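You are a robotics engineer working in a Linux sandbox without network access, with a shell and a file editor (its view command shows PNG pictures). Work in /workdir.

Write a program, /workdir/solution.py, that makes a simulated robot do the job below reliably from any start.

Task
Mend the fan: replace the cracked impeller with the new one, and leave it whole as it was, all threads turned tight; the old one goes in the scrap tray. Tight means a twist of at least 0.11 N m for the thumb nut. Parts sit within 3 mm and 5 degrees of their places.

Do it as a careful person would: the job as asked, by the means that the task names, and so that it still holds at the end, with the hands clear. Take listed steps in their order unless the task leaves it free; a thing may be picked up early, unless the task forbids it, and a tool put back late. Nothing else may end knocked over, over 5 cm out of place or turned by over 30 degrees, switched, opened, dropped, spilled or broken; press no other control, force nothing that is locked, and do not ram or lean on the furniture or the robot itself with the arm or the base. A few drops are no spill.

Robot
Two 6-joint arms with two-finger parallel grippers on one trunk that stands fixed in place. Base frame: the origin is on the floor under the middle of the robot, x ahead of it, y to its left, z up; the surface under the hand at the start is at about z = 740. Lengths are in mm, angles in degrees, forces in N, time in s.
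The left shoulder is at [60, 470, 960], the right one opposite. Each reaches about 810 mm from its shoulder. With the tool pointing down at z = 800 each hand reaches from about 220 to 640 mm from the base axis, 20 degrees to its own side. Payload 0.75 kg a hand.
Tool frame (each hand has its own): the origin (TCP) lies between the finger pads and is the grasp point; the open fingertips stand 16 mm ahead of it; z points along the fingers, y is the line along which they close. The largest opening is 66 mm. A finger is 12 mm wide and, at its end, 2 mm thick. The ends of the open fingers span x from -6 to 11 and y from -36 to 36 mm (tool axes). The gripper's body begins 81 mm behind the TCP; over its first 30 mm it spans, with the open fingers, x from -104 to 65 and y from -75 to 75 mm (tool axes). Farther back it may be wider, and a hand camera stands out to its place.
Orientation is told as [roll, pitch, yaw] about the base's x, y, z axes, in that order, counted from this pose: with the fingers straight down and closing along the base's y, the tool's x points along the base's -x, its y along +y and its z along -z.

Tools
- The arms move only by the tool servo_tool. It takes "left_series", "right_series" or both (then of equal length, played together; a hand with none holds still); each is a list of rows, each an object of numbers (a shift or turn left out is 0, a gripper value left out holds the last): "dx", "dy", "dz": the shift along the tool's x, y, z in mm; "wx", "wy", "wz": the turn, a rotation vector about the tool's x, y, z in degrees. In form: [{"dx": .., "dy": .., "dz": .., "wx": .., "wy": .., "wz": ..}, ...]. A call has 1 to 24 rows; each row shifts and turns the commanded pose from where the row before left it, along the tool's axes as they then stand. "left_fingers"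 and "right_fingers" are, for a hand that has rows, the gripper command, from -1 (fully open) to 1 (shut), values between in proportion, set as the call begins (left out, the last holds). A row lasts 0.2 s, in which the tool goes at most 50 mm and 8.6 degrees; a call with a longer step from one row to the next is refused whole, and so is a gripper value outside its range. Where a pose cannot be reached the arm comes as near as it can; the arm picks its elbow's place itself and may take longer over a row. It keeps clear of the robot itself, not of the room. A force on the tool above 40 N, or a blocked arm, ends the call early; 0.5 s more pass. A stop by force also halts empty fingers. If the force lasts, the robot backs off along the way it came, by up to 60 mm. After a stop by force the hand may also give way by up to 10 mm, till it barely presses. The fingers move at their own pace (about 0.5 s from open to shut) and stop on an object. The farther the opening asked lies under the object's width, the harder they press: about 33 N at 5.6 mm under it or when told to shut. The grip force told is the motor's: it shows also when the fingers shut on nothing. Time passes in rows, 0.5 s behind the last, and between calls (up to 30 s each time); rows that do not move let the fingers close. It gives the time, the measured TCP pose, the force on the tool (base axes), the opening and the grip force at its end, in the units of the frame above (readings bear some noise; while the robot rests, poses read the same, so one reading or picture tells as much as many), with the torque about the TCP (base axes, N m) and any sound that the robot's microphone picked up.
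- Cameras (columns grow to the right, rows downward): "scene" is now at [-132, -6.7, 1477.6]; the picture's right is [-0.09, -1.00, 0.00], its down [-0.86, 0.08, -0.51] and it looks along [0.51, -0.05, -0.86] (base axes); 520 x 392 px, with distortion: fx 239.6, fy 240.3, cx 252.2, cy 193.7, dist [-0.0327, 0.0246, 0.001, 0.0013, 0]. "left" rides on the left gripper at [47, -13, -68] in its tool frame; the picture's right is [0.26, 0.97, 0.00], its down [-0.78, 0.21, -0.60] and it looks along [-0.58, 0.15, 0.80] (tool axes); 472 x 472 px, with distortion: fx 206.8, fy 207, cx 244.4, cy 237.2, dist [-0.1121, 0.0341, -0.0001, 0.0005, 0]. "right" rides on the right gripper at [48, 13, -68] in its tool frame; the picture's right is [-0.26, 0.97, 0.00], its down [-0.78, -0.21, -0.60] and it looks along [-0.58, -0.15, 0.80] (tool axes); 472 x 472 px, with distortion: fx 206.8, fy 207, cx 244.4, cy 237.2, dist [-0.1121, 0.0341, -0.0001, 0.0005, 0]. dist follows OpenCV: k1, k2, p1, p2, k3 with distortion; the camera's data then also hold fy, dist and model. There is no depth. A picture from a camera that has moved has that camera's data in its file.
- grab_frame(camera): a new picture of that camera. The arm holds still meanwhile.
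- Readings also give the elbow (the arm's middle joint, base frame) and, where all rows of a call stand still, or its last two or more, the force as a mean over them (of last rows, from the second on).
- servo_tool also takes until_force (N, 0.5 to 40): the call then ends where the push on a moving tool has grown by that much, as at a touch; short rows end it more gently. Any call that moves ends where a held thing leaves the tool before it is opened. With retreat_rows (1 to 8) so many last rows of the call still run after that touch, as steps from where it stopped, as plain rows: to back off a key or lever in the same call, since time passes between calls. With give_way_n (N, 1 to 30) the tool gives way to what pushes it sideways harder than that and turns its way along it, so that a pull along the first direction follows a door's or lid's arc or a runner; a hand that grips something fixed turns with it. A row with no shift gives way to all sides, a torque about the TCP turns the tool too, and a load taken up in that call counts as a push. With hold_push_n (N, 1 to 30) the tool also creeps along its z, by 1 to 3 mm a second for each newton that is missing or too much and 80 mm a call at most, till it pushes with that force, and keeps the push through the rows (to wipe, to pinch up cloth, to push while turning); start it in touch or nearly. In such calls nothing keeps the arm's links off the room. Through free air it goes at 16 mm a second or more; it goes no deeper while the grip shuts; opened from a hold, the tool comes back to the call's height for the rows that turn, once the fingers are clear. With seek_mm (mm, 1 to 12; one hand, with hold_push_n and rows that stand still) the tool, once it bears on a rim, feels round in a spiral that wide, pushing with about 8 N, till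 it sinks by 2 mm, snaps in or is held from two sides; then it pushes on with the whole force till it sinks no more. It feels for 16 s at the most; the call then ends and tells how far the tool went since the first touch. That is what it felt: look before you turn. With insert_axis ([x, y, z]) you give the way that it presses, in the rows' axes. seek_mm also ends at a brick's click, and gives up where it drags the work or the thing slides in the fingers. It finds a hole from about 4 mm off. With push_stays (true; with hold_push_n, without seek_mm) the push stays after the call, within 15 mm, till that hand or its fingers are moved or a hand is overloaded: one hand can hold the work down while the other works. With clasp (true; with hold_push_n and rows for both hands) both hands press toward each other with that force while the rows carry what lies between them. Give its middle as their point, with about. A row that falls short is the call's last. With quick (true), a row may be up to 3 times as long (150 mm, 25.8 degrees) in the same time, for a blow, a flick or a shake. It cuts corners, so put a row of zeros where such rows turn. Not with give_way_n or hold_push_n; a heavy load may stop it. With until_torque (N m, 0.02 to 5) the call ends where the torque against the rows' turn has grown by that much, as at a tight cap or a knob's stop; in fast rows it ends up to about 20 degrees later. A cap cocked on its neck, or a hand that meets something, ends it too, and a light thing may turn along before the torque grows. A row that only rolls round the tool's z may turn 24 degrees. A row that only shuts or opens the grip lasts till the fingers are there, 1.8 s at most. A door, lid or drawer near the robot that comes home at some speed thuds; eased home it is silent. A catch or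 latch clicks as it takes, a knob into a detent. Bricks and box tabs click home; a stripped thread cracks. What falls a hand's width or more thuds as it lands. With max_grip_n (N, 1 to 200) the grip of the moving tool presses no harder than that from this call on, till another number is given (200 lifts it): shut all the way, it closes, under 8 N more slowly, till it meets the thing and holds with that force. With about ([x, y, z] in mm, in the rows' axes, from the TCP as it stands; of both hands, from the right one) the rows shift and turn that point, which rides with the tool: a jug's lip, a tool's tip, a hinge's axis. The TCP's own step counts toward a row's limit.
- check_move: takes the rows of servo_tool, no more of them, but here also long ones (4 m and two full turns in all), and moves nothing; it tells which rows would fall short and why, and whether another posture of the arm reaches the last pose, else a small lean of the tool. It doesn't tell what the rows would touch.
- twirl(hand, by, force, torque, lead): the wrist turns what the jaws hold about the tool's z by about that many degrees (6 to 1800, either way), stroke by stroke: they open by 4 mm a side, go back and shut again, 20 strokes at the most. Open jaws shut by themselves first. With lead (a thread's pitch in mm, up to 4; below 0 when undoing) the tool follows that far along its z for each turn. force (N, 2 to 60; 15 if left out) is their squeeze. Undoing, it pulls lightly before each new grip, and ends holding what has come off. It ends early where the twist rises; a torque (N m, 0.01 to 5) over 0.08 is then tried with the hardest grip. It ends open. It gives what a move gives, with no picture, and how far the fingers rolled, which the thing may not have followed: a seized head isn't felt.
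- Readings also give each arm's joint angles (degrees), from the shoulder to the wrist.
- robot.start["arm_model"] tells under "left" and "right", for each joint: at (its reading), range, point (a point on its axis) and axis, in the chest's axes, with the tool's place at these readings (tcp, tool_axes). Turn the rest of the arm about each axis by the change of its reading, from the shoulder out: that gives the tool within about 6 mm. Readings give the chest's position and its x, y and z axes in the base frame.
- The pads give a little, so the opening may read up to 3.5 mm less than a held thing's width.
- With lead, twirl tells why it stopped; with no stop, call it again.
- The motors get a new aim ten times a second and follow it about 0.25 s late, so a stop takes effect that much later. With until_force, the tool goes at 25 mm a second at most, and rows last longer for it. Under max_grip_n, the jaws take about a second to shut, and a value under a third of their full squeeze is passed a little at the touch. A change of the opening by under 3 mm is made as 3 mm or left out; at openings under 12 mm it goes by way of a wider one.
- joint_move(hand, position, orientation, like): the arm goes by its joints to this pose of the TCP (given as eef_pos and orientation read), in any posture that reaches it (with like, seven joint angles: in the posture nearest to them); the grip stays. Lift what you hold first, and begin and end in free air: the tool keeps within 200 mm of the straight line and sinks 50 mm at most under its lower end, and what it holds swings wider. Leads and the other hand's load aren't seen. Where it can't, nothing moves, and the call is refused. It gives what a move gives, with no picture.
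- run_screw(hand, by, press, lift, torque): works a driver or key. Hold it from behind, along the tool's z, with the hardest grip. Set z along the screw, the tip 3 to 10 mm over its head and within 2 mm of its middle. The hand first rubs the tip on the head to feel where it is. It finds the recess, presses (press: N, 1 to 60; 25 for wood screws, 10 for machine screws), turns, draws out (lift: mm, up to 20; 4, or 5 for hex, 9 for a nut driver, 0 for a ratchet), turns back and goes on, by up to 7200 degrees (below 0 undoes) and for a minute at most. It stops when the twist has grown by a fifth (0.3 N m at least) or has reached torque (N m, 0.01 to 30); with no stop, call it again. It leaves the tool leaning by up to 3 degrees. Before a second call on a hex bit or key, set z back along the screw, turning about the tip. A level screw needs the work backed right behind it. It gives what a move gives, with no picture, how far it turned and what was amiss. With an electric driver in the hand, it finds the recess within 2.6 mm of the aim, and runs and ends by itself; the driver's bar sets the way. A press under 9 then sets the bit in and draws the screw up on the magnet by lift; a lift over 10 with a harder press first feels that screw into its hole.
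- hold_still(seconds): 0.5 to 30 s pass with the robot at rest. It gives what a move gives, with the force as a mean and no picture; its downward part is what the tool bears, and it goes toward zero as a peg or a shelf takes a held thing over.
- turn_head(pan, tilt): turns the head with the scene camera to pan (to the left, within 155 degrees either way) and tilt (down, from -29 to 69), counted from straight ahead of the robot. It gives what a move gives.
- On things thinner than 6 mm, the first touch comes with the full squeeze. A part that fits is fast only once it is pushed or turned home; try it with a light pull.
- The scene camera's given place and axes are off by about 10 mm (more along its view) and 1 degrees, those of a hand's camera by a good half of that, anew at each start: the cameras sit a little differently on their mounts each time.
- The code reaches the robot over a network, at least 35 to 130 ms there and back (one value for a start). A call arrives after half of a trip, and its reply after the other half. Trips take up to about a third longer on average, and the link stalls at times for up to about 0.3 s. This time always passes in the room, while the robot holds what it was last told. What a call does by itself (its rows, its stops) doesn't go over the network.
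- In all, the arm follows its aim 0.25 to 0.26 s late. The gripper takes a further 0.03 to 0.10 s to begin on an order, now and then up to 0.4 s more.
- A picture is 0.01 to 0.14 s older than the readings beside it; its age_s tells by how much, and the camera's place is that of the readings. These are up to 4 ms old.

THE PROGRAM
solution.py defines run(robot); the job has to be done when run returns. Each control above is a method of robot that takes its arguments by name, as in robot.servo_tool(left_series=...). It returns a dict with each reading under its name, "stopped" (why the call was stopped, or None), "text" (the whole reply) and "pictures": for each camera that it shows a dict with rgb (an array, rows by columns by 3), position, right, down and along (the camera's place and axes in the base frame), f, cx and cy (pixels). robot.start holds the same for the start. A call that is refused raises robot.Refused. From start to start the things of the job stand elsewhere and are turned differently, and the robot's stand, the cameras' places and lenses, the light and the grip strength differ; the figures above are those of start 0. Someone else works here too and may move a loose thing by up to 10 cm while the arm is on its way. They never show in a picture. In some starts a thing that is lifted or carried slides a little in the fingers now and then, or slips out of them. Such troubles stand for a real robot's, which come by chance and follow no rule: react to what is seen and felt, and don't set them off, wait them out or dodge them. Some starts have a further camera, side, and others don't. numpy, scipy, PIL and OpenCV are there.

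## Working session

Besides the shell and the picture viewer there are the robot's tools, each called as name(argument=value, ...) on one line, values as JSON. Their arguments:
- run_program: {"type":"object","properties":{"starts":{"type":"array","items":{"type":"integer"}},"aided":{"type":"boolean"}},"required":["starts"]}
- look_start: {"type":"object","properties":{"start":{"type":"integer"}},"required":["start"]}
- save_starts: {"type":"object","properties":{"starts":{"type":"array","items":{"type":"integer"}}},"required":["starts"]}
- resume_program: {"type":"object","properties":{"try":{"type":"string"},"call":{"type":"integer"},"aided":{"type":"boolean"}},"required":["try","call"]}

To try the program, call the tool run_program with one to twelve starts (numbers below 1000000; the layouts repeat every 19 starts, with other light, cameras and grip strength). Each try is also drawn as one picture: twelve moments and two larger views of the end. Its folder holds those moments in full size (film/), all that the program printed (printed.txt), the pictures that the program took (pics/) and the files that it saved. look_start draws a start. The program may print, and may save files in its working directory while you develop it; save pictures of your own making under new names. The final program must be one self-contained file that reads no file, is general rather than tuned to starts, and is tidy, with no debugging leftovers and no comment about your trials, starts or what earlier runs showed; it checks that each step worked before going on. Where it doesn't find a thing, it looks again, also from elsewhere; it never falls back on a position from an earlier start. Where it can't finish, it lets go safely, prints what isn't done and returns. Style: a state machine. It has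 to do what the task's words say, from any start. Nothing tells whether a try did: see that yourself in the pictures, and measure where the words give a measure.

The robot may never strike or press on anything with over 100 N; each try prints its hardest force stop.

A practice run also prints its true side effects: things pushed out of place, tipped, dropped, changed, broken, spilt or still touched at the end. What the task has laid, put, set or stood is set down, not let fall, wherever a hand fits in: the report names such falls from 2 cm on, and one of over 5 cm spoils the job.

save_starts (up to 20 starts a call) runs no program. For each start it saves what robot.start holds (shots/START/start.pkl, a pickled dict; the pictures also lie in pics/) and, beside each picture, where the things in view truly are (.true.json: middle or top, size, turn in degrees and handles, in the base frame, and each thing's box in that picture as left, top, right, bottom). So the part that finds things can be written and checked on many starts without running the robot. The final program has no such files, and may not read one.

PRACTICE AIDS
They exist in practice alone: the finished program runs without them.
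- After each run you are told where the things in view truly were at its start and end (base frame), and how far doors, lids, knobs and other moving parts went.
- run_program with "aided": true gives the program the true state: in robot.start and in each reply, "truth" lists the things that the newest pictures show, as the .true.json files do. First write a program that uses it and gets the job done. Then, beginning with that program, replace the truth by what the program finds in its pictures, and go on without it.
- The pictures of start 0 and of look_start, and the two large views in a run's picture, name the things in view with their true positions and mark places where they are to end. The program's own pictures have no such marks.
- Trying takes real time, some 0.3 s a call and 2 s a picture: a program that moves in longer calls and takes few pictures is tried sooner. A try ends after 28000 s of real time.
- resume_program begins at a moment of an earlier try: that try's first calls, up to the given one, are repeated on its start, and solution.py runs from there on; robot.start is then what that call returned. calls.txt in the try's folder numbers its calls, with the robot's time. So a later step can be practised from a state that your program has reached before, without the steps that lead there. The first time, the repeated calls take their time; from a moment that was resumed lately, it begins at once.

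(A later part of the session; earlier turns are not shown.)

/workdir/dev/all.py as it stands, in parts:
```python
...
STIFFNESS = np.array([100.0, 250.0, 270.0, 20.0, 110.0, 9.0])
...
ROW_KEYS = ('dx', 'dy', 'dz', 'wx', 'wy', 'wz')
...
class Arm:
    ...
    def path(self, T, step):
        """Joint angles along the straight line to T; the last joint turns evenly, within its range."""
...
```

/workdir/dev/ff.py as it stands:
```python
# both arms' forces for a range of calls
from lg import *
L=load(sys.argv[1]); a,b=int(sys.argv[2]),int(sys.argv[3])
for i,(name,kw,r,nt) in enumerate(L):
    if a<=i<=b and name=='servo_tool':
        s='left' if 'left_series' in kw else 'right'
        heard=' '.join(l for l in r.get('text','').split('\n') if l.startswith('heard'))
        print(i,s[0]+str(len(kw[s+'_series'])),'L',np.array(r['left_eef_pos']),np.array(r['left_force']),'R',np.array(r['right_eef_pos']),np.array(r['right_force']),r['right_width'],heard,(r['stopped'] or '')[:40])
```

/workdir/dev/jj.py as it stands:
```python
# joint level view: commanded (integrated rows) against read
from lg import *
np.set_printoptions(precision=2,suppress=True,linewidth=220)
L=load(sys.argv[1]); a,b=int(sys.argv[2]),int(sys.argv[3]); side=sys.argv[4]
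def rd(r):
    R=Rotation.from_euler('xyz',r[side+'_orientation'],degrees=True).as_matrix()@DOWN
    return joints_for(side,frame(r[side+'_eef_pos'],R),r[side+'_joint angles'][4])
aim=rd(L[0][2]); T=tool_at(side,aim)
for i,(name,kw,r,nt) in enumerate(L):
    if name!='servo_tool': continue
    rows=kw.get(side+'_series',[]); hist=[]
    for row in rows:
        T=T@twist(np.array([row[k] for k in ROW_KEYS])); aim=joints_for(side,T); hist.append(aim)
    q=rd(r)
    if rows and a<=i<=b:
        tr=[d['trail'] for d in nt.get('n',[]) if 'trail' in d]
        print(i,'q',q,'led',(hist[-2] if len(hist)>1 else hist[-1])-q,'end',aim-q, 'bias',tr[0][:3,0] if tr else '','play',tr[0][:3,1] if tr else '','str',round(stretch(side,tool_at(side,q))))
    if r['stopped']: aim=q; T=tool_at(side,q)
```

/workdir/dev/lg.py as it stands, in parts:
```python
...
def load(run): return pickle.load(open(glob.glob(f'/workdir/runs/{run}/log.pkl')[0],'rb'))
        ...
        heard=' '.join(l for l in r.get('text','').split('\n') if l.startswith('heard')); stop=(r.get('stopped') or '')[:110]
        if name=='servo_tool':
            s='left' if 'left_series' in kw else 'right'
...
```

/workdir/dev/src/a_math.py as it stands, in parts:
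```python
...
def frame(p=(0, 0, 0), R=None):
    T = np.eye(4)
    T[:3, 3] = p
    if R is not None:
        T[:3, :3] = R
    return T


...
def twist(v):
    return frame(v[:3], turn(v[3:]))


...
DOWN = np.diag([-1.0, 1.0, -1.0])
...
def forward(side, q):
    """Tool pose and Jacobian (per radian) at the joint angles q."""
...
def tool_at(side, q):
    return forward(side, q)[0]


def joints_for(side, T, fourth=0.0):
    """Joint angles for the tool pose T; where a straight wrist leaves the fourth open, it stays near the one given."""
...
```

run_program(starts=[0,1,2,3,5,7,14,16], aided=true)

```text
start 0: the program ran to its end; ended at 992 s after 571 calls; force stops 0; side effects: none; picture: runs/019_start0/film.png
truly, at the start (base frame, mm): fan housing middle [441.0, -162.0, 768.0], turned -146.0 degrees; new impeller middle [499.0, -401.0, 756.0], turned -47.0 degrees; thumb nut middle [441.0, -162.0, 797.0], turned -146.0 degrees; fan guard middle [441.0, -162.0, 801.0], turned -146.0 degrees; cracked impeller middle [440.0, -163.0, 774.0], turned -146.0 degrees; fan scrap top [470.0, 188.0, 744.0], turned -116.0 degrees; scrap tray middle [470.0, 188.0, 752.0], turned -116.0 degrees
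truly, at the end (base frame, mm): fan housing middle [439.0, -164.0, 768.0], turned -148.0 degrees; new impeller middle [440.0, -163.0, 774.0], turned 34.0 degrees; fan guard middle [439.0, -164.0, 801.0], turned -148.0 degrees; cracked impeller middle [460.0, 178.0, 760.0], turned -166.0 degrees; fan scrap top [470.0, 188.0, 744.0], turned -116.0 degrees; scrap tray middle [470.0, 188.0, 752.0], turned -116.0 degrees
real 1194 calls 571 cpu 13

start 1: the program ran to its end; ended at 987 s after 545 calls; force stops 1, the hardest at 40 N; side effects: none; picture: runs/019_start1/film.png
truly, at the start (base frame, mm): fan housing middle [473.0, -42.0, 768.0], turned -67.0 degrees; new impeller middle [517.0, -302.0, 756.0], turned 33.0 degrees; thumb nut middle [473.0, -42.0, 797.0], turned -67.0 degrees; fan guard middle [473.0, -42.0, 801.0], turned -67.0 degrees; cracked impeller middle [474.0, -44.0, 774.0], turned -67.0 degrees; fan scrap top [384.0, 333.0, 744.0], turned -124.0 degrees; scrap tray middle [384.0, 333.0, 752.0], turned -124.0 degrees
truly, at the end (base frame, mm): fan housing middle [476.0, -39.0, 768.0], turned -68.0 degrees; new impeller middle [477.0, -37.0, 774.0], turned 74.0 degrees; thumb nut middle [476.0, -39.0, 797.0], turned 101.0 degrees; fan guard middle [476.0, -39.0, 801.0], turned -68.0 degrees; cracked impeller middle [382.0, 328.0, 760.0], turned -47.0 degrees; fan scrap top [384.0, 333.0, 744.0], turned -124.0 degrees; scrap tray middle [384.0, 333.0, 752.0], turned -124.0 degrees
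real 1189 calls 545 cpu 14

start 2: the program ran to its end; ended at 262 s after 151 calls; force stops 0; side effects: fan housing is still touched; fan nut is still touched; picture: runs/019_start2/film.png
truly, at the start (base frame, mm): fan housing middle [406.0, -72.0, 768.0], turned -103.0 degrees; new impeller middle [605.0, -328.0, 756.0], turned -45.0 degrees; thumb nut middle [406.0, -72.0, 797.0], turned -103.0 degrees; fan guard middle [406.0, -72.0, 801.0], turned -103.0 degrees; cracked impeller middle [406.0, -74.0, 774.0], turned -103.0 degrees; fan scrap top [441.0, 309.0, 744.0], turned -59.0 degrees
truly, at the end (base frame, mm): fan housing middle [407.0, -72.0, 768.0], turned -103.0 degrees; new impeller middle [605.0, -328.0, 756.0], turned -45.0 degrees; thumb nut middle [341.0, -23.0, 823.0], turned 50.0 degrees; fan guard middle [368.0, -298.0, 768.0], turned -123.0 degrees; cracked impeller middle [406.0, -74.0, 774.0], turned -103.0 degrees; fan scrap top [441.0, 309.0, 744.0], turned -59.0 degrees; scrap tray middle [441.0, 309.0, 752.0], turned -59.0 degrees
undo_nut: row 1 steps farther than a row can; nothing moved
   at call 150
real 379 calls 150 cpu 4

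start 3: the program ran to its end; ended at 954 s after 533 calls; force stops 0; side effects: none; picture: runs/019_start3/film.png
truly, at the start (base frame, mm): fan housing middle [446.0, 49.0, 768.0], turned -111.0 degrees; new impeller middle [456.0, -224.0, 756.0], turned -4.0 degrees; thumb nut middle [446.0, 49.0, 797.0], turned -111.0 degrees; fan guard middle [446.0, 49.0, 801.0], turned -111.0 degrees; cracked impeller middle [446.0, 48.0, 774.0], turned -111.0 degrees; fan scrap top [530.0, 404.0, 744.0], turned -57.0 degrees; scrap tray middle [530.0, 404.0, 752.0], turned -57.0 degrees
truly, at the end (base frame, mm): fan housing middle [450.0, 53.0, 768.0], turned -113.0 degrees; new impeller middle [452.0, 53.0, 774.0], turned -9.0 degrees; fan guard middle [450.0, 53.0, 801.0], turned -113.0 degrees; cracked impeller middle [534.0, 405.0, 760.0], turned -33.0 degrees; fan scrap top [530.0, 404.0, 744.0], turned -57.0 degrees; scrap tray middle [530.0, 404.0, 752.0], turned -57.0 degrees
real 1182 calls 533 cpu 13

start 5: the program ran to its end; ended at 1063 s after 578 calls; force stops 0; side effects: none; picture: runs/019_start5/film.png
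truly, at the start (base frame, mm): fan housing middle [443.0, 14.0, 768.0], turned -87.0 degrees; new impeller middle [565.0, -234.0, 756.0], turned 121.0 degrees; thumb nut middle [443.0, 14.0, 797.0], turned -87.0 degrees; fan guard middle [443.0, 14.0, 801.0], turned -87.0 degrees; cracked impeller middle [444.0, 13.0, 774.0], turned -87.0 degrees; fan scrap top [575.0, 282.0, 744.0], turned -123.0 degrees; scrap tray middle [575.0, 282.0, 752.0], turned -123.0 degrees
truly, at the end (base frame, mm): fan housing middle [442.0, 15.0, 768.0], turned -85.0 degrees; new impeller middle [441.0, 15.0, 774.0], turned 155.0 degrees; thumb nut middle [442.0, 15.0, 797.0], turned 95.0 degrees; fan guard middle [442.0, 15.0, 801.0], turned -84.0 degrees; cracked impeller middle [577.0, 287.0, 760.0], turned -47.0 degrees; fan scrap top [575.0, 282.0, 744.0], turned -123.0 degrees; scrap tray middle [575.0, 282.0, 752.0], turned -123.0 degrees
real 1288 calls 578 cpu 16

start 7: the program ran to its end; ended at 146 s after 77 calls; force stops 0; side effects: none; picture: runs/019_start7/film.png
truly, at the start (base frame, mm): fan housing middle [387.0, -54.0, 768.0], turned -92.0 degrees; new impeller middle [433.0, -250.0, 756.0], turned 77.0 degrees; thumb nut middle [387.0, -54.0, 797.0], turned -92.0 degrees; fan guard middle [387.0, -54.0, 801.0], turned -92.0 degrees; cracked impeller middle [387.0, -55.0, 774.0], turned -92.0 degrees; fan scrap top [334.0, 189.0, 744.0], turned -53.0 degrees; scrap tray middle [334.0, 189.0, 752.0], turned -53.0 degrees
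truly, at the end (base frame, mm): fan housing middle [386.0, -74.0, 768.0], turned -93.0 degrees; new impeller middle [433.0, -250.0, 756.0], turned 77.0 degrees; thumb nut middle [386.0, -74.0, 797.0], turned -93.0 degrees; fan guard middle [580.0, -324.0, 768.0], turned -130.0 degrees; cracked impeller middle [386.0, -75.0, 774.0], turned -93.0 degrees; fan scrap top [334.0, 189.0, 744.0], turned -53.0 degrees; scrap tray middle [334.0, 189.0, 752.0], turned -53.0 degrees; leaflet middle [842.0, 22.0, 873.0], turned -78.0 degrees
undo_nut: the left hand does not bear on the plate
   at call 77
real 198 calls 77 cpu 4

start 14: the program ran to its end; ended at 196 s after 117 calls; force stops 1, the hardest at 40 N; side effects: fan housing is still touched; picture: runs/019_start14/film.png
truly, at the start (base frame, mm): fan housing middle [454.0, -349.0, 768.0], turned -154.0 degrees; new impeller middle [693.0, -312.0, 756.0], turned 90.0 degrees; thumb nut middle [454.0, -349.0, 797.0], turned -154.0 degrees; fan guard middle [454.0, -349.0, 801.0], turned -154.0 degrees; cracked impeller middle [452.0, -349.0, 774.0], turned -154.0 degrees; fan scrap top [602.0, 185.0, 744.0], turned -85.0 degrees; scrap tray middle [602.0, 185.0, 752.0], turned -85.0 degrees
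truly, at the end (base frame, mm): fan housing middle [334.0, -102.0, 768.0], turned -105.0 degrees; new impeller middle [693.0, -312.0, 756.0], turned 90.0 degrees; thumb nut middle [334.0, -102.0, 797.0], turned -105.0 degrees; fan guard middle [516.0, -185.0, 768.0], turned -127.0 degrees; cracked impeller middle [334.0, -104.0, 774.0], turned -105.0 degrees; fan scrap top [602.0, 185.0, 744.0], turned -85.0 degrees; scrap tray middle [602.0, 185.0, 752.0], turned -85.0 degrees; leaflet middle [918.0, -185.0, 873.0], turned -81.0 degrees
undo_nut: the left hand does not bear on the plate
   at call 117
real 252 calls 117 cpu 5

start 16: the program ran to its end; ended at 1006 s after 589 calls; force stops 1, the hardest at 40 N; side effects: none; picture: runs/019_start16/film.png
truly, at the start (base frame, mm): fan housing middle [411.0, 90.0, 768.0], turned -85.0 degrees; new impeller middle [419.0, -212.0, 756.0], turned -15.0 degrees; thumb nut middle [411.0, 90.0, 797.0], turned -85.0 degrees; fan guard middle [411.0, 90.0, 801.0], turned -85.0 degrees; cracked impeller middle [412.0, 89.0, 774.0], turned -85.0 degrees; fan scrap top [319.0, 452.0, 744.0], turned -123.0 degrees; scrap tray middle [319.0, 452.0, 752.0], turned -123.0 degrees
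truly, at the end (base frame, mm): fan housing middle [398.0, 84.0, 768.0], turned -80.0 degrees; new impeller middle [399.0, 83.0, 774.0], turned -59.0 degrees; fan guard middle [398.0, 84.0, 801.0], turned -81.0 degrees; cracked impeller middle [322.0, 456.0, 760.0], turned 32.0 degrees; fan scrap top [319.0, 452.0, 744.0], turned -123.0 degrees; scrap tray middle [319.0, 452.0, 752.0], turned -123.0 degrees
real 1217 calls 589 cpu 14
```

View /workdir/runs/019_start16/film.png

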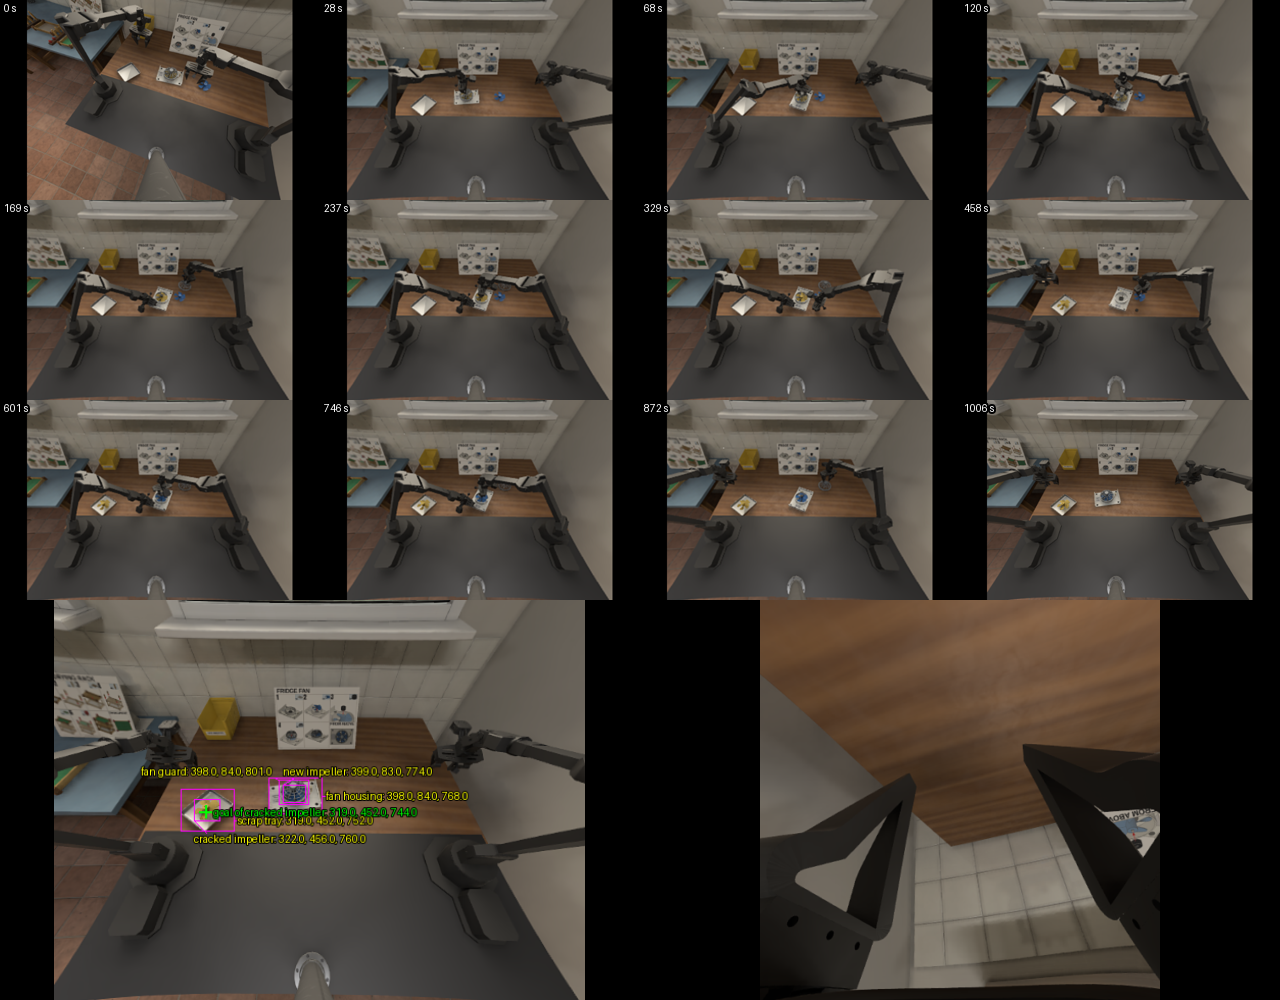

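```bash
cd /workdir/dev && cat > sm.py <<'E'
# one-line summaries of runs
from lg import *
import os
for d in sorted(glob.glob(f'/workdir/runs/{sys.argv[1]}_start*'),key=lambda s:int(s.split('start')[-1])):
    if len(sys.argv)>2 and d.split('start')[-1] not in sys.argv[2:]: continue
    L=load(os.path.basename(d)); out=[]; low=[]
    for i,(name,kw,r,nt) in enumerate(L):
        for l in r.get('text','').split('\n'):
            if l.startswith('heard'): out.append(f'[{i}:{l[7:30]}]')
        for n in nt.get('n',[]):
            if 'state' in n: out.append(f"|{n['state'][:9]}@{i}")
            if 'pull' in n: pull=n['pull']; out=[o for k,o in enumerate(out) if not(o.startswith('pull') and k==len(out)-1)]+[f'pull{pull:.0f}']
            if 'insert' in n: out.append(f"ins{n['insert'][1]:.1f}")
            if 'down' in n: out.append(f"dn{n['down']:.1f}")
            if 'twist' in n: out.append(f"tw{n['twist'][0]:.2f}")
            if 'pushed' in n: out.append(f"p{n['pushed'][0]:.0f}N/{n['pushed'][1]:.1f}")
            if 'trouble' in n: out.append(f"!!{i}:{n['trouble'][:50]}")
            if 'rise' in n and n['rise'][0]==6: out.append(f"r{n['rise'][1]:.1f}")
            if 'share' in n and n['share']<0.62: low.append(f"{i}:{n.get('name','cal')[:3]}{n['share']:.2f}")
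            if 'gauge' in n and n['gauge'][0]<0.55: low.append(f"{i}:g{n['gauge'][0]:.2f}")
            if 'gauge' in n and norm(n['gauge'][1][:3])>2: low.append(f"{i}:slid{n['gauge'][1].round(1)}")
            if 'height' in n and n['height'][1]<0.55: low.append(f"{i}:h{n['height'][1]:.2f}")
    print(d.split('/')[-1],*out,'LOW',*low)
E
python3 sm.py 019
```

```text
019_start0 |look_arou@0 |bring_fan@7 |pull_guar@46 pull18 [87:pop] pull2 |undo_nut@104 r0.0 r7.5 |scrap_old@216 |fit_new@266 ins42.4 dn18.0 |do_up_nut@329 ins55.6 r0.3 tw0.16 tw0.19 tw0.24 |fit_guard@487 ins35.1 p12N/34.9 p20N/34.9 [527:snap] p26N/33.4 p34N/33.3 |put_fan_b@536 |stand_cle@570 LOW
019_start1 |look_arou@0 |bring_fan@6 |pull_guar@40 pull19 [87:pop] |undo_nut@105 r0.4 r3.9 |scrap_old@211 |fit_new@258 ins44.7 dn18.1 |do_up_nut@312 ins57.3 r0.9 tw0.12 tw0.22 |fit_guard@452 ins34.8 p13N/34.1 p19N/33.8 [500:snap] p26N/32.6 p34N/32.5 |put_fan_b@509 |stand_cle@544 LOW
019_start2 |look_arou@0 |bring_fan@7 |pull_guar@9 pull18 [49:pop] pull3 |undo_nut@66 r0.2 r2.3 !!150:row 1 steps farther than a row can; nothing moved LOW
019_start3 |look_arou@0 |bring_fan@6 |pull_guar@39 pull11 [82:pop] pull4 |undo_nut@99 r1.2 r6.0 |scrap_old@210 |fit_new@264 ins43.9 dn18.7 |do_up_nut@318 ins54.6 r0.0 tw0.21 |fit_guard@440 ins34.8 p12N/34.1 p19N/33.9 [481:snap] p29N/32.9 p32N/32.8 |put_fan_b@489 |stand_cle@532 LOW
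019_start5 |look_arou@0 |bring_fan@6 |pull_guar@45 pull14 [84:pop] pull3 |undo_nut@103 r0.9 r4.4 |scrap_old@215 |fit_new@269 ins44.6 dn18.4 |do_up_nut@317 ins54.5 r0.3 tw0.21 |fit_guard@453 ins35.6 p11N/34.7 p18N/34.7 [496:snap] p27N/33.3 p34N/33.3 |put_fan_b@504 |stand_cle@577 LOW
019_start7 |look_arou@0 |bring_fan@6 |pull_guar@8 pull21 [46:pop] pull1 |undo_nut@66 !!77:the left hand does not bear on the plate LOW 13:fan0.51
019_start14 |look_arou@0 |bring_fan@7 |pull_guar@45 pull17 [80:pop] |undo_nut@97 !!117:the left hand does not bear on the plate LOW
019_start16 |look_arou@0 |bring_fan@7 |pull_guar@43 pull21 [88:pop] |undo_nut@106 r4.4 |scrap_old@207 |fit_new@254 ins43.8 dn18.6 |do_up_nut@309 ins54.8 r-0.0 tw0.12 tw0.15 tw0.13 tw0.15 tw0.08 tw0.13 tw0.16 tw0.16 tw0.23 |fit_guard@496 ins36.2 p13N/34.6 p19N/34.5 [542:snap] p26N/33.5 p35N/33.6 |put_fan_b@554 |stand_cle@588 LOW
```

```bash
cd /workdir/dev && echo S2; python3 lg.py 019_start2 144 151 a nut | cut -c1-210; python3 -c "
from lg import *
L=load('019_start2')
for i in range(146,151): print(i,L[i][2].get('right_joint angles'))"; echo S7; python3 lg.py 019_start7 7 16 n housing| cut -c1-250;  python3 lg.py 019_start7 36 77 a housing | awk '{print $1,$2,$NF}' | uniq -f2 | head -20; python3 ff.py 019_start7 40 48; python3 lg.py 019_start7 66 77 a housing | cut -c1-200
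```

```text
S2
144 r5 F[-0.4 -1.2 -1.8] w23.5 goal=(411.3 -74.4 825.0 y17.8) pose=(410.1 -76.0 820.4 y18.0) rise=(9 4.46 -1.80)   b nut:405,-74,807,y-172,t1
145 r5 F[ 3.6  3.7 -0.8] w23.5 goal=(411.3 -74.4 828.0 y17.8) pose=(412.1 -74.4 825.7 y17.9) rise=(12 9.76 -0.80)   b nut:407,-72,812,y-172,t0
146 r5 F[ 3.5  5.1 -1.5] w23.5 goal=(412.1 -74.4 833.7 y17.9) pose=(412.4 -74.6 830.1 y18.0)   b nut:408,-73,817,y-172,t0
147 r8 [408.8 -74.  829. ] F[ 3.4  5.  -1.6] w23.5    b nut:408,-74,816,y39,t1
148 R gauge=(0.98 [ 0.1  0.1  0.7  0.1 -0.2 -0. ]) share=1.00 obj=(411.1 -74.7 740.0 y78.3) b nut:408,-73,816,y39,t1
149 r5 F[ 4.4  5.2 -1.2] w23.5 goal=(412.0 -75.2 834.7 y-131.5) pose=(412.1 -75.6 832.2 y-131.7)   b nut:408,-74,818,y39,t1
150 r11 F[  1.8 -22.7   3.9] w23.5 goal=(279.9 20.0 834.7 y-113.9) pose=(346.0 -23.6 836.0 y-120.7) trouble=row 1 steps farther than a row can; nothing moved   b nut:341,-23,823,y50,t2
146 [49.3, 44.0, 0.0, 66.4, -1.9, 70.6, -149.9]
147 [49.3, 44.0, 0.0, 66.7, -2.0, 70.5, -0.4]
148 None
149 [49.3, 43.7, 0.0, 66.8, -2.1, 70.7, -0.1]
150 [58.8, 43.9, 0.0, 65.5, -3.1, 72.1, -1.2]
S7
8 R spot=(fan 0.81 (391.0 -60.0 740.0 y90.0)) share=0.95 obj=(389.9 -56.4 740.0 y-92.6) work=(389.9 -56.4 740.0 y-92.6) state=pull_guard using:387,-54,768,y-92,t0
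13 L share=0.51 obj=(387.7 -50.8 740.0 y-95.1) share=0.94 obj=(389.7 -56.0 740.0 y-93.1) using:387,-54,768,y-92,t0
36 r5 using:387,-54,768,y-92,t0
45 r3 using:387,-54,769,y-92,t0
46 r3 using:387,-53,768,y-92,t0
47 r9 using:381,-58,768,y-92,t0
49 r18 using:386,-74,768,y-93,t0
40 r3 L [345.7  18.3 759.3] [-1.8  2.  31.9] R [388.2 -53.8 829.7] [ 0.3 -1.1 -5.9] 30.4  
41 r3 L [345.7  18.2 759.3] [-1.8  2.5 32.7] R [388.2 -53.8 829.7] [ -0.7  -1.4 -11.3] 30.4  
42 r3 L [345.7  18.2 759.3] [-1.3  2.8 32. ] R [388.2 -53.8 829.8] [ -3.1  -3.4 -16.1] 30.4  
43 r3 L [345.8  18.3 759.4] [-1.3  2.1 31.2] R [388.3 -53.5 830.1] [  2.    3.9 -14.5] 30.4  
44 r3 L [345.8  18.2 759.4] [-0.1  1.7 31.7] R [388.3 -53.4 830.2] [ -1.7   3.5 -17.7] 30.4  
45 r3 L [345.9  18.3 759.4] [-1.1  1.3 32.5] R [388.3 -53.2 830.6] [ -4.    3.5 -21.1] 30.4  
46 r3 L [345.3  17.2 760.6] [-0.2  0.6 -0.4] R [395.6 -55.2 838.2] [ 0.7 -0.2 -0.8] 30.4 heard: pop 
47 r9 L [344.3  16.9 760. ] [-0.3  1.2  0.9] R [371.3 -52.9 843.7] [-0.3 -1.6 -1.4] 30.4  
48 r7 L [344.4  17.  759.9] [-1.8  1.   0.6] R [364.9 -53.4 853.5] [-0.1 -3.4  0.9] 30.4  
66 r9 F[ 2.5  0.8 -0.8] w48.2 goal=(581.0 -331.5 833.1 y105.1) pose=(580.4 -332.0 830.9 y105.2) state=undo_nut   using:386,-74,768,y-93,t0
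67 l3 [354.8  -2.1 797.5] F[-0.1 -0.1 -2.2] w0.0    using:386,-74,768,y-93,t0
68 l7 F[-1.   0.8 -1.9] w0.0 goal=(351.9 1.6 812.8 y-33.3) pose=(360.8 -12.7 856.2 y-31.2)   using:386,-74,768,y-93,t0
69 l17 F[-0.7 -0.2 -1.4] w0.0 goal=(331.3 32.0 773.1 y-34.6) pose=(342.6 15.4 810.5 y-33.1)   using:386,-74,768,y-93,t0
70 l9 F[ 1.6 -1.2 -0.9] w0.0 goal=(335.4 25.5 769.3 y-34.6) pose=(343.5 10.6 801.2 y-33.4)   using:386,-74,768,y-93,t0
71 l8 F[ 1.3 -2.  -1.7] w0.0 goal=(335.4 25.5 769.3 y-34.6) pose=(341.6 15.5 793.4 y-33.7)   using:386,-74,768,y-93,t0
72 l7 F[-0.3  0.3  0.1] w0.0 goal=(335.4 25.5 769.3 y-34.6) pose=(339.4 18.6 786.7 y-34.4)   using:386,-74,768,y-93,t0
73 l6 F[-0.3  0.  -1.2] w0.0 goal=(335.4 25.5 769.3 y-34.6) pose=(339.0 20.3 784.2 y-34.1)   using:386,-74,768,y-93,t0
74 l6 F[-1.3  1.8 -1.8] w0.0 goal=(335.4 25.5 769.3 y-34.6) pose=(337.9 23.1 779.5 y-33.9)   using:386,-74,768,y-93,t0
75 l5 F[ 2.5 -3.  -3.3] w0.0 goal=(335.4 25.5 776.5 y-34.6) pose=(336.7 24.0 780.4 y-34.1)   using:386,-74,768,y-93,t0
76 l5 F[-0.4 -1.8 -2.1] w0.0 goal=(335.4 25.5 776.5 y-34.6) pose=(336.0 23.7 780.3 y-34.2)   using:386,-74,768,y-93,t0
77 l5 F[-0.5  0.8 -2.2] w0.0 goal=(335.4 25.5 776.5 y-34.6) pose=(335.6 24.0 780.1 y-34.5) trouble=the left hand does not bear on the plate   using:386,-74,768,y-93,t0
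```

```bash
cd /workdir/dev && echo S14; python3 lg.py 019_start14 39 117 a housing | awk '{print $1,$2,$NF}' | uniq -f2 | head -20; python3 ff.py 019_start14 75 82; python3 lg.py 019_start14 97 117 a | cut -c1-150; echo S16;  python3 lg.py 019_start16 440 496 a housing | awk '{print $1,$2,$NF}' | uniq -f2 | head -20; python3 ff.py 019_start16 448 488 | awk 'NR%3==1'
```

```text
S14
39 r3 using:333,-102,768,y-105,t0
79 r3 using:334,-102,769,y-105,t0
80 r3 using:334,-102,768,y-105,t0
75 r3 L [310.6 -22.1 763.9] [ 0.8  0.3 31.3] R [336.1 -99.9 832.6] [-0.1  0.6 -7.1] 30.3  
76 r3 L [310.6 -22.1 764. ] [-1.2  0.8 30.9] R [336.1 -99.9 832.6] [ 0.   0.3 -9.8] 30.3  
77 r3 L [310.5 -22.1 764. ] [-0.6  1.2 31.3] R [336.  -99.9 832.8] [  1.3   1.8 -13. ] 30.3  
78 r3 L [310.6 -22.1 764. ] [ 0.6  0.6 31. ] R [336.  -99.8 832.9] [  0.1   3.5 -15.1] 30.3  
79 r3 L [310.7 -22.1 764.1] [ 0.9  1.5 31.3] R [336.1 -99.4 833.1] [ -1.2   4.1 -17.4] 30.3  
80 r3 L [310.6 -22.5 765.3] [0.7 0.9 0.4] R [339.7 -98.  840.6] [1.  0.  6.3] 30.3 heard: pop stopped in row 1 (left hand): the force 
81 r9 L [310.8 -22.4 765.2] [-0.3  0.4 -0.1] R [ 332.7 -100.1  873.6] [-2.5 -1.7 -0.8] 30.3  
82 r13 L [310.8 -22.3 765.1] [ 0.3 -0.8 -0.2] R [ 515.6 -185.3  874.8] [-4.  -3.  -1.2] 30.3  
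97 r9 F[ 2.7  1.1 -0.2] w48.3 goal=(521.9 -191.2 831.8 y115.4) pose=(521.9 -191.7 829.2 y115.5) state=undo_nut   
98 l3 [310.8 -22.  764.6] F[ 0.6 -0.3  1.4] w0.0    
99 l7 F[ 1.1 -1.9 -1.1] w0.0 goal=(308.2 -15.6 775.9 y-39.4) pose=(307.4 -14.5 770.6 y-39.4)   
100 l6 F[ 2.1 -1.4 -1.1] w0.0 goal=(296.4 -5.3 773.1 y-40.0) pose=(298.4 -5.8 770.8 y-39.6)   
101 l5 F[ 1.  -0.5 -0.6] w0.0 goal=(299.8 -12.1 769.3 y-40.0) pose=(301.2 -11.9 769.8 y-39.4)   
102 l5 F[ 1.1 -1.6  0.4] w0.0 goal=(299.8 -12.1 766.8 y-40.0) pose=(300.4 -11.7 766.8 y-40.0)   
103 l5 F[-1.5  1.9  0.2] w0.0 goal=(299.8 -12.1 763.8 y-40.0) pose=(299.6 -12.5 764.2 y-40.0)   
104 l5 F[-0.7  2.4  2.8] w0.0 goal=(299.8 -12.1 760.8 y-40.0) pose=(299.6 -12.5 763.1 y-40.3)   
105 l5 F[-2.2  2.2  4.3] w0.0 goal=(299.8 -12.1 757.8 y-40.0) pose=(301.0 -14.6 763.1 y-39.9)   
106 l5 F[-1.9  1.9  4.1] w0.0 goal=(299.8 -12.1 757.8 y-40.0) pose=(301.2 -14.8 763.1 y-40.0)   
107 l5 F[-0.3  1.7  4.6] w0.0 goal=(299.8 -12.1 757.8 y-40.0) pose=(301.3 -15.1 763.2 y-39.7)   
108 l3 [300.4 -13.9 764.4] F[ 0.8 -0.8 10.2] w0.0    
109 l3 [300.4 -13.9 764.3] F[ 0.8 -1.7 11.4] w0.0    
110 l3 [300.4 -14.  764.3] F[ 1.4 -1.1 13.2] w0.0    
111 l3 [300.4 -14.  764.3] F[ 1.5 -1.5 12.4] w0.0    
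112 l3 [300.4 -14.  764.3] F[ 0.4 -1.1 13.5] w0.0    
113 l3 [300.4 -14.  764.3] F[-0.5 -1.3 13.9] w0.0    
114 l3 [300.4 -14.  764.3] F[-0.7  0.4 14.5] w0.0    
115 l3 [300.4 -14.  764.3] F[ 0.5 -0.6 13.6] w0.0    
116 l3 [300.4 -14.  764.3] F[-0.2 -0.7 13.4] w0.0    
117 l3 [300.4 -14.  764.3] F[-0.2  0.3 13.9] w0.0 trouble=the left hand does not bear on the plate   
S16
440 r1 using:387,-46,768,y-24,t0
448 r1 L [348.1  46.6 760.5] [ 0.6 -0.6 25.7] R [389.  -48.  809.2] [ 1.1 -0.7 -0.2] 22.8  
451 r1 L [348.1  46.6 760.5] [ 0.2 -1.3 25.2] R [389.1 -48.  809.2] [ 0.3 -0.3 -0.8] 22.8  
454 r1 L [348.1  46.6 760.5] [-0.5 -2.1 24.1] R [389.  -47.8 809.3] [-0.1 -0.3 -1. ] 22.4  
457 r1 L [348.1  46.6 760.5] [ 1.5 -1.2 25.4] R [388.8 -47.8 809.3] [0.7 2.6 0.6] 22.2  
460 r1 L [348.   46.6 760.5] [-0.4 -1.7 24. ] R [388.8 -47.8 809.3] [0.9 1.7 0.2] 22.2  
463 r3 L [348.   46.6 760.5] [ 1.1 -0.8 24.9] R [388.9 -46.4 809.7] [ 2.   3.  -2.2] 40.0  
467 r5 L [348.   46.6 760.5] [ 0.3 -0.9 25.4] R [391.1 -45.3 812. ] [2.3 3.3 0.2] 40.0  
470 r4 L [348.   46.6 760.5] [ 1.1 -1.6 25. ] R [390.5 -47.7 808.5] [ 2.1  2.9 -0.1] 23.8  
473 l3 L [347.6  46.5 760.6] [ 1.6 -2.6 15.5] R [390.5 -47.8 808.6] [1.4 0.8 0.2] 23.8  
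476 r1 L [347.9  46.6 760.6] [ 0.  -0.1 22.5] R [390.5 -47.8 808.6] [-0.3  0.  -0.5] 23.8  
479 r1 L [348.2  46.8 760.6] [-0.1 -0.7 23. ] R [390.6 -47.8 808.5] [1.9 1.7 2.8] 23.8  
482 r1 L [348.2  46.8 760.6] [ 0.1 -0.7 24.5] R [390.6 -47.8 808.6] [-1.5 -2.8 -0.1] 23.8  
485 r1 L [348.2  46.8 760.6] [ 0.1 -1.  23.8] R [390.6 -47.8 808.6] [ 0.7 -1.5  0.5] 23.8  
488 r1 L [348.2  46.8 760.6] [ 0.6 -0.1 24.5] R [390.6 -47.8 808.6] [-0.8 -0.5 -0.3] 23.8  
```

```bash
cd /workdir/dev && python3 - <<'E'
from lg import *
import re,collections
std=re.compile(r'^(time|left_|right_|chest|head pan|heard|left joints allow|right joints allow)')
C=collections.defaultdict(list)
for d in sorted(glob.glob('/workdir/runs/01[6-9]_start*')):
    L=load(d.split('/')[-1])
    for i,(n,kw,r,nt) in enumerate(L):
        if n=='servo_tool':
            for l in r['text'].split('\n'):
                if not std.match(l): C[re.sub(r'[-0-9.]+','#',l)+' //stopped='+str(bool(r['stopped']))].append((d[-11:],i))
for k,v in C.items(): print(len(v),k[:330],v[:4])
print([k for k in r.keys()])
E
```

```text
11 stops so far: #, the hardest at # N //stopped=True [('/017_start1', 76), ('/017_start2', 46), ('/017_start3', 86), ('/018_start1', 77)]
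8 stopped in row # (left hand): the force on the tool passed its limit at # N (the readings are from after the stop); the commanded pose is now the measured one //stopped=True [('/017_start1', 76), ('/017_start2', 46), ('/017_start3', 86), ('/018_start1', 77)]
1 stops so far: # //stopped=True [('/018_start0', 186)]
1 stopped in row # (right hand): the arm was blocked; the commanded pose is now the measured one //stopped=True [('/018_start0', 186)]
1116 stops so far: #, the hardest at # N //stopped=False [('/018_start1', 78), ('/018_start1', 79), ('/018_start1', 80), ('/018_start1', 81)]
7 stopped in row # (right hand): the torque grew by the amount asked; the commanded pose is now the measured one //stopped=True [('/018_start4', 473), ('/019_start0', 462), ('/019_start1', 432), ('019_start16', 431)]
9 left hand out of reach, approached as far as the arm can: row # (row #: the arm would meet the robot's body; short by # mm and # degrees) //stopped=False [('019_start14', 109), ('019_start14', 110), ('019_start14', 111), ('019_start14', 112)]
1 right hand out of reach, approached as far as the arm can: row # (row #: the arm would meet the other arm; short by # mm and # degrees) //stopped=False [('/019_start2', 150)]
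['stopped', 'text', 'time', 'left_eef_pos', 'left_orientation', 'left_force', 'left_torque', 'left_width', 'left_grip_force', 'left_joint angles', 'left_elbow', 'right_eef_pos', 'right_orientation', 'right_force', 'right_torque', 'right_width', 'right_grip_force', 'right_joint angles', 'right_elbow', "left joints allow a turn about the tool's z of", 'chest position', 'chest axes', 'head pan, tilt', 'truth', 'pictures']
```

```bash
cd /workdir/dev && python3 - <<'E'
from lg import *
L=load('019_start7')
for i in range(44,48): print(i,L[i][2]['time'],[l for l in L[i][2]['text'].split('\n') if l.startswith(('stop','heard','left hand','right hand'))],L[i][2]['stopped'])
L=load('019_start14')
for i in range(107,113): print(i,L[i][2]['left_joint angles'],[l for l in L[i][2]['text'].split('\n') if 'reach' in l])
L=load('019_start2'); print([l for l in L[150][2]['text'].split('\n') if 'reach' in l])
E
python3 jj.py 019_start7 43 49 right | cut -c1-150; python3 jj.py 019_start7 66 69 left | cut -c1-150; grep -n "^4[4-7] " /workdir/runs/019_start7/calls.txt
```

```text
44 84.1 [] None
45 85.3 [] None
46 87.0 ['heard: pop'] None
47 89.3 [] None
107 [63.6, 38.6, 0.0, 100.4, 0.2, 7.8, -157.3] []
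108 [63.5, 38.6, 0.0, 100.3, 2.0, 7.8, -159.4] []
109 [63.5, 38.6, 0.0, 100.3, 2.4, 7.9, -159.7] ["left hand out of reach, approached as far as the arm can: row 1 (row 1: the arm would meet the robot's body; short by 3.0 mm and 0.0 degrees)"]
110 [63.5, 38.6, 0.0, 100.3, 2.4, 7.8, -159.7] ["left hand out of reach, approached as far as the arm can: row 1 (row 1: the arm would meet the robot's body; short by 5.0 mm and 1.0 degrees)"]
111 [63.5, 38.6, 0.0, 100.3, 2.4, 7.8, -159.7] ["left hand out of reach, approached as far as the arm can: row 1 (row 1: the arm would meet the robot's body; short by 5.0 mm and 1.0 degrees)"]
112 [63.5, 38.6, 0.0, 100.3, 2.4, 7.8, -159.7] ["left hand out of reach, approached as far as the arm can: row 1 (row 1: the arm would meet the robot's body; short by 5.0 mm and 1.0 degrees)"]
['right hand out of reach, approached as far as the arm can: row 7 (row 7: the arm would meet the other arm; short by 23.0 mm and 2.0 degrees)']
43 q [52.25 43.68 66.98 -1.39 69.52 89.34] led [-0.34 -2.19 -0.23 -0.33 -0.41 -0.01] end [-0.48 -2.33 -0.29 -0.59 -0.39 -0.01] bias  play  str 536
44 q [52.44 43.68 66.97 -1.93 69.53 89.52] led [-0.96 -2.6  -0.4  -0.59 -0.36 -0.19] end [-1.11 -2.74 -0.45 -0.85 -0.34 -0.19] bias  play  str 536
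45 q [52.6  43.67 66.91 -2.35 69.59 89.63] led [-1.56 -3.   -0.51 -0.97 -0.37 -0.3 ] end [-1.7  -3.14 -0.57 -1.24 -0.35 -0.3 ] bias  play  str 536
46 q [52.11 43.11 66.45 -3.07 69.8  89.74] led [-1.49 -2.85 -0.22 -1.06 -0.52 -0.41] end [-1.63 -2.99 -0.28 -1.34 -0.5  -0.41] bias  play  str 537
47 q [53.31 43.42 64.79 -0.13 75.79 89.65] led [-1.   -4.12 -0.78 -0.84 -0.53 -0.55] end [-1.12 -3.39 -0.45 -1.   -0.59 -0.5 ] bias [-0.36 -0.93  0.03
48 q [53.76 43.4  63.    0.11 79.6  90.03] led [-1.57 -3.54 -0.69 -1.24 -0.44 -0.52] end [-0.81 -2.68 -0.23 -0.58 -0.48 -0.6 ] bias [-0.54 -1.28 -0.06
49 q [16.75 43.8  63.09 -2.26 75.82 90.81] led [-1.55 -1.43 -2.98  0.64  0.57 -0.77] end [-1.48 -2.36 -2.5   0.54  0.53 -0.8 ] bias [-1.3  -2.1  -1.04
67 q [  58.04   35.69   99.51   -0.56    7.28 -163.15] led [ 0.03  3.82  1.9  -0.82  1.47  1.32] end [ 0.09  2.55  1.2  -0.37  0.92  0.73] bias  play 
68 q [  58.02   29.32  101.37    0.67    5.64 -164.44] led [ 0.11  2.64  1.27 -1.2   1.78  1.54] end [ 0.09  3.39  0.78 -1.14  1.74  1.47] bias [0.12 
69 q [  58.06   31.04  106.12    1.28    5.73 -164.7 ] led [ 0.4   3.98  1.72 -3.91  1.74  4.38] end [ 0.31  3.24  1.22 -3.85  1.7   4.32] bias [0.26 
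44:44 84.1 s servo_tool
45:45 85.3 s servo_tool
46:46 87.0 s servo_tool
47:47 89.3 s servo_tool
```

```bash
cd /workdir/dev && cat > tw.py <<'E'
from lg import *
L=load(sys.argv[1]); on=False; out=[]
for i,(n,kw,r,nt) in enumerate(L):
    if 'torque grew' in (r.get('stopped') or ''): on=True; out.append('STOP')
    if on and n=='servo_tool' and 'right_series' in kw and (abs(sum(x['wz'] for x in kw['right_series']))>1):
        ny=[t['yaw'] for t in r.get('truth',[]) if 'nut' in t['name']]
        out.append(f"{r['right_joint angles'][-1]:.1f}:{r['right_torque'][2]:.2f}/w{r['right_width']}/n{int(ny[0]) if ny else ''}")
    if any(d.get('state')=='fit_guard' for d in nt.get('n',[])): break
print(sys.argv[1],'grip',max(e[2].get('right_grip_force',0) for e in L),*out)
E
for s in 0 1 3 5 16; do python3 tw.py 019_start$s; done
cat > an6.py <<'E'
from lg import *
np.set_printoptions(precision=2,suppress=True,linewidth=220)
M=[]
for run in ['019_start0','019_start1','019_start3','019_start5','019_start16']:
  L=load(run)
  for side in ('left','right'):
    def rd(r):
        R=Rotation.from_euler('xyz',r[side+'_orientation'],degrees=True).as_matrix()@DOWN
        return joints_for(side,frame(r[side+'_eef_pos'],R),r[side+'_joint angles'][4])
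    aim=rd(L[0][2]); T=tool_at(side,aim); bias=np.zeros(6)
    for i,(name,kw,r,nt) in enumerate(L):
        if name!='servo_tool': continue
        rows=kw.get(side+'_series',[]); q=rd(r)
        for row in rows: T=T@twist(np.array([row[k] for k in ROW_KEYS]))
        aim=joints_for(side,T,q[3])
        if r['stopped']: aim=q; T=tool_at(side,q)
        J=forward(side,q)[1]; st=np.degrees(J.T@np.r_[np.array(r[side+'_force']),np.array(r[side+'_torque'])*1000]/1000/STIFFNESS)
        M.append((run,side,i,aim-q+st-bias,bool(r['stopped']),len(rows),st))
        tr=[d['trail'] for d in nt.get('n',[]) if 'trail' in d]
        if tr and rows: bias=tr[0][:,0]
A=np.array([m[3] for m in M]); print(len(A),np.percentile(abs(A),[50,95,99.5,100],axis=0))
for m in M:
    if abs(m[3][:3]).max()>1.5: print(*m)
big=np.array([np.r_[m[3],m[6]] for m in M if abs(m[6][1])>1.5]); print(len(big),[np.polyfit(big[:,6+j],big[:,j],1).round(2) for j in range(6)])
E
python3 an6.py | head -40
```

```text
019_start0 grip 33.8 STOP 62.8:-0.15/w22.0/n-32 62.5:0.14/w22.0/n-32 63.9:0.21/w22.0/n-33 65.5:0.23/w22.0/n-35 67.4:0.24/w22.0/n-36 67.7:0.09/w22.0/n-37 67.4:-0.06/w22.0/n-37
019_start1 grip 33.9 STOP 39.8:0.03/w23.3/n93 40.9:0.13/w23.3/n92 42.5:0.18/w23.3/n90 44.0:0.22/w23.3/n88 44.2:0.11/w23.3/n88
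019_start3 grip 33.9 STOP 57.7:-0.15/w23.8/n96 57.6:0.15/w23.8/n96 59.2:0.21/w23.8/n95 59.5:-0.03/w23.8/n95
019_start5 grip 33.8 STOP 51.6:-0.18/w23.8/n92 51.2:0.16/w23.8/n92 52.3:0.22/w23.8/n91 52.5:0.00/w23.8/n91 52.2:-0.16/w23.8/n92 48.7:-0.01/w41.8/n92
019_start16 grip 34.0 STOP 33.0:-0.14/w23.2/n117 32.7:0.11/w23.2/n117 34.3:0.17/w23.2/n116 35.8:0.20/w23.2/n115 38.0:0.24/w23.0/n114 40.0:0.23/w22.8/n114 42.4:0.16/w22.6/n114 44.6:0.17/w22.4/n114 46.3:0.18/w22.2/n113 46.4:-0.24/w22.0/n114 43.0:-0.01/w40.0/n114 -150.9:0.03/w40.0/n114 -152.5:0.03/w40.0/n114 STOP -143.5:-0.16/w23.8/n106 -143.8:0.08/w23.8/n107 -142.1:0.21/w23.8/n105 -140.2:0.19/w23.8/n103 -138.9:0.25/w23.8/n102 -138.7:0.06/w23.8/n102
5050 [[0.12 0.16 0.13 0.38 0.17 0.28]
 [0.36 0.62 0.54 3.05 0.65 2.82]
 [0.63 1.12 1.49 5.28 0.88 5.08]
 [1.34 1.74 3.14 8.31 1.85 9.03]]
019_start0 left 247 [ 0.03 -0.1  -1.85  0.22 -0.09  0.1 ] False 5 [ 0.    0.02 -0.34  0.19 -0.82  0.05]
019_start0 right 47 [-0.73  1.74 -0.09 -0.13  0.2  -0.65] False 21 [ 0.08 -0.    0.    0.16 -0.    0.  ]
019_start1 right 7 [-0.33 -1.68  2.04  0.63 -1.12 -0.77] False 22 [ 0.1   0.19  0.09 -0.06 -0.04 -0.13]
019_start3 left 491 [-0.69  1.68 -0.   -0.79  1.29  0.46] False 24 [-0.2   0.33  0.53 -0.54  0.95 -0.2 ]
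019_start5 right 474 [-0.7   1.3  -1.86  0.41  0.54 -1.23] False 14 [ 0.03  0.24  0.14 -0.04  0.06 -0.08]
019_start5 right 528 [-0.13  1.04  1.52 -0.12 -0.01 -0.28] False 5 [-0.14  0.99  0.67 -0.2   0.52 -0.17]
019_start5 right 544 [ 1.3  -1.44  2.7  -2.36  0.22  2.4 ] False 24 [ 0.02 -0.03  0.09 -0.1   0.13 -0.19]
019_start5 right 548 [ 0.23 -0.44  1.55 -1.03 -0.06  1.49] False 0 [-0.02  0.    0.05  0.05  0.04  0.08]
019_start5 right 549 [ 0.3  -0.45  1.54 -0.8  -0.04  1.7 ] False 0 [ 0.07 -0.01  0.04  0.28  0.06  0.32]
019_start5 right 553 [ 0.28 -0.48  1.53 -0.97  0.02  1.44] False 0 [ 0.05 -0.03  0.05  0.11  0.1   0.06]
019_start5 right 555 [ 0.02 -0.47  1.56 -1.67  0.13  1.16] False 0 [-0.22  0.    0.11 -0.59  0.15 -0.22]
019_start5 right 558 [ 0.42 -0.57  1.52 -0.66 -0.1   1.48] False 0 [ 0.19 -0.04  0.    0.41  0.03  0.1 ]
019_start5 right 559 [ 0.18 -0.59  1.51 -1.   -0.05  1.68] False 0 [-0.05 -0.05  0.01  0.07  0.06  0.3 ]
019_start5 right 560 [ 0.26 -0.48  1.58 -1.09 -0.06  1.41] False 0 [ 0.03  0.06  0.07 -0.02  0.05  0.03]
019_start5 right 561 [ 0.26 -0.6   1.51 -1.2  -0.01  1.15] False 0 [ 0.02 -0.06  0.02 -0.13  0.08 -0.23]
019_start5 right 562 [ 0.25 -0.5   1.54 -1.03 -0.06  1.44] False 0 [0.01 0.04 0.05 0.04 0.03 0.06]
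019_start5 right 568 [ 0.14 -0.56  1.51 -1.19  0.02  1.49] False 0 [-0.09  0.    0.04 -0.12  0.07  0.1 ]
019_start5 right 570 [ 0.23 -0.56  1.53 -1.18  0.02  1.26] False 0 [ 0.    0.02  0.05 -0.11  0.06 -0.12]
019_start5 right 572 [ 0.06 -0.5   1.5  -1.38  0.03  1.52] False 0 [-0.18  0.02  0.08 -0.31  0.08  0.14]
019_start5 right 578 [ 0.28 -0.52  1.57 -0.99 -0.1   1.45] False 0 [0.05 0.06 0.08 0.08 0.05 0.08]
019_start16 right 501 [ 0.15 -0.61  2.81 -0.33 -0.82  0.31] False 24 [-0.01  0.14  0.36  0.09  0.61 -0.11]
019_start16 right 502 [-0.23 -1.66  3.14 -1.28 -1.54  0.11] False 9 [-0.33  0.03  0.01 -0.54  0.   -0.07]
019_start16 right 503 [ 0.01 -0.55  2.05 -0.22 -0.38 -0.14] False 4 [-0.16 -0.02  0.02 -0.25  0.06 -0.18]
019_start16 right 505 [-0.05 -0.11  2.18 -0.1  -0.09  0.18] False 8 [-0.24  0.08  0.27 -0.25  0.48  0.04]
019_start16 right 520 [ 0.11  1.6  -2.48  0.56  0.77 -0.14] False 16 [ 0.07 -0.09 -0.27 -0.13 -0.49 -0.09]
1236 [array([ 0.54, -0.  ]), array([ 0.04, -0.02]), array([0.15, 0.19]), array([ 0.24, -0.31]), array([0.33, 0.19]), array([0.79, 0.54])]
```

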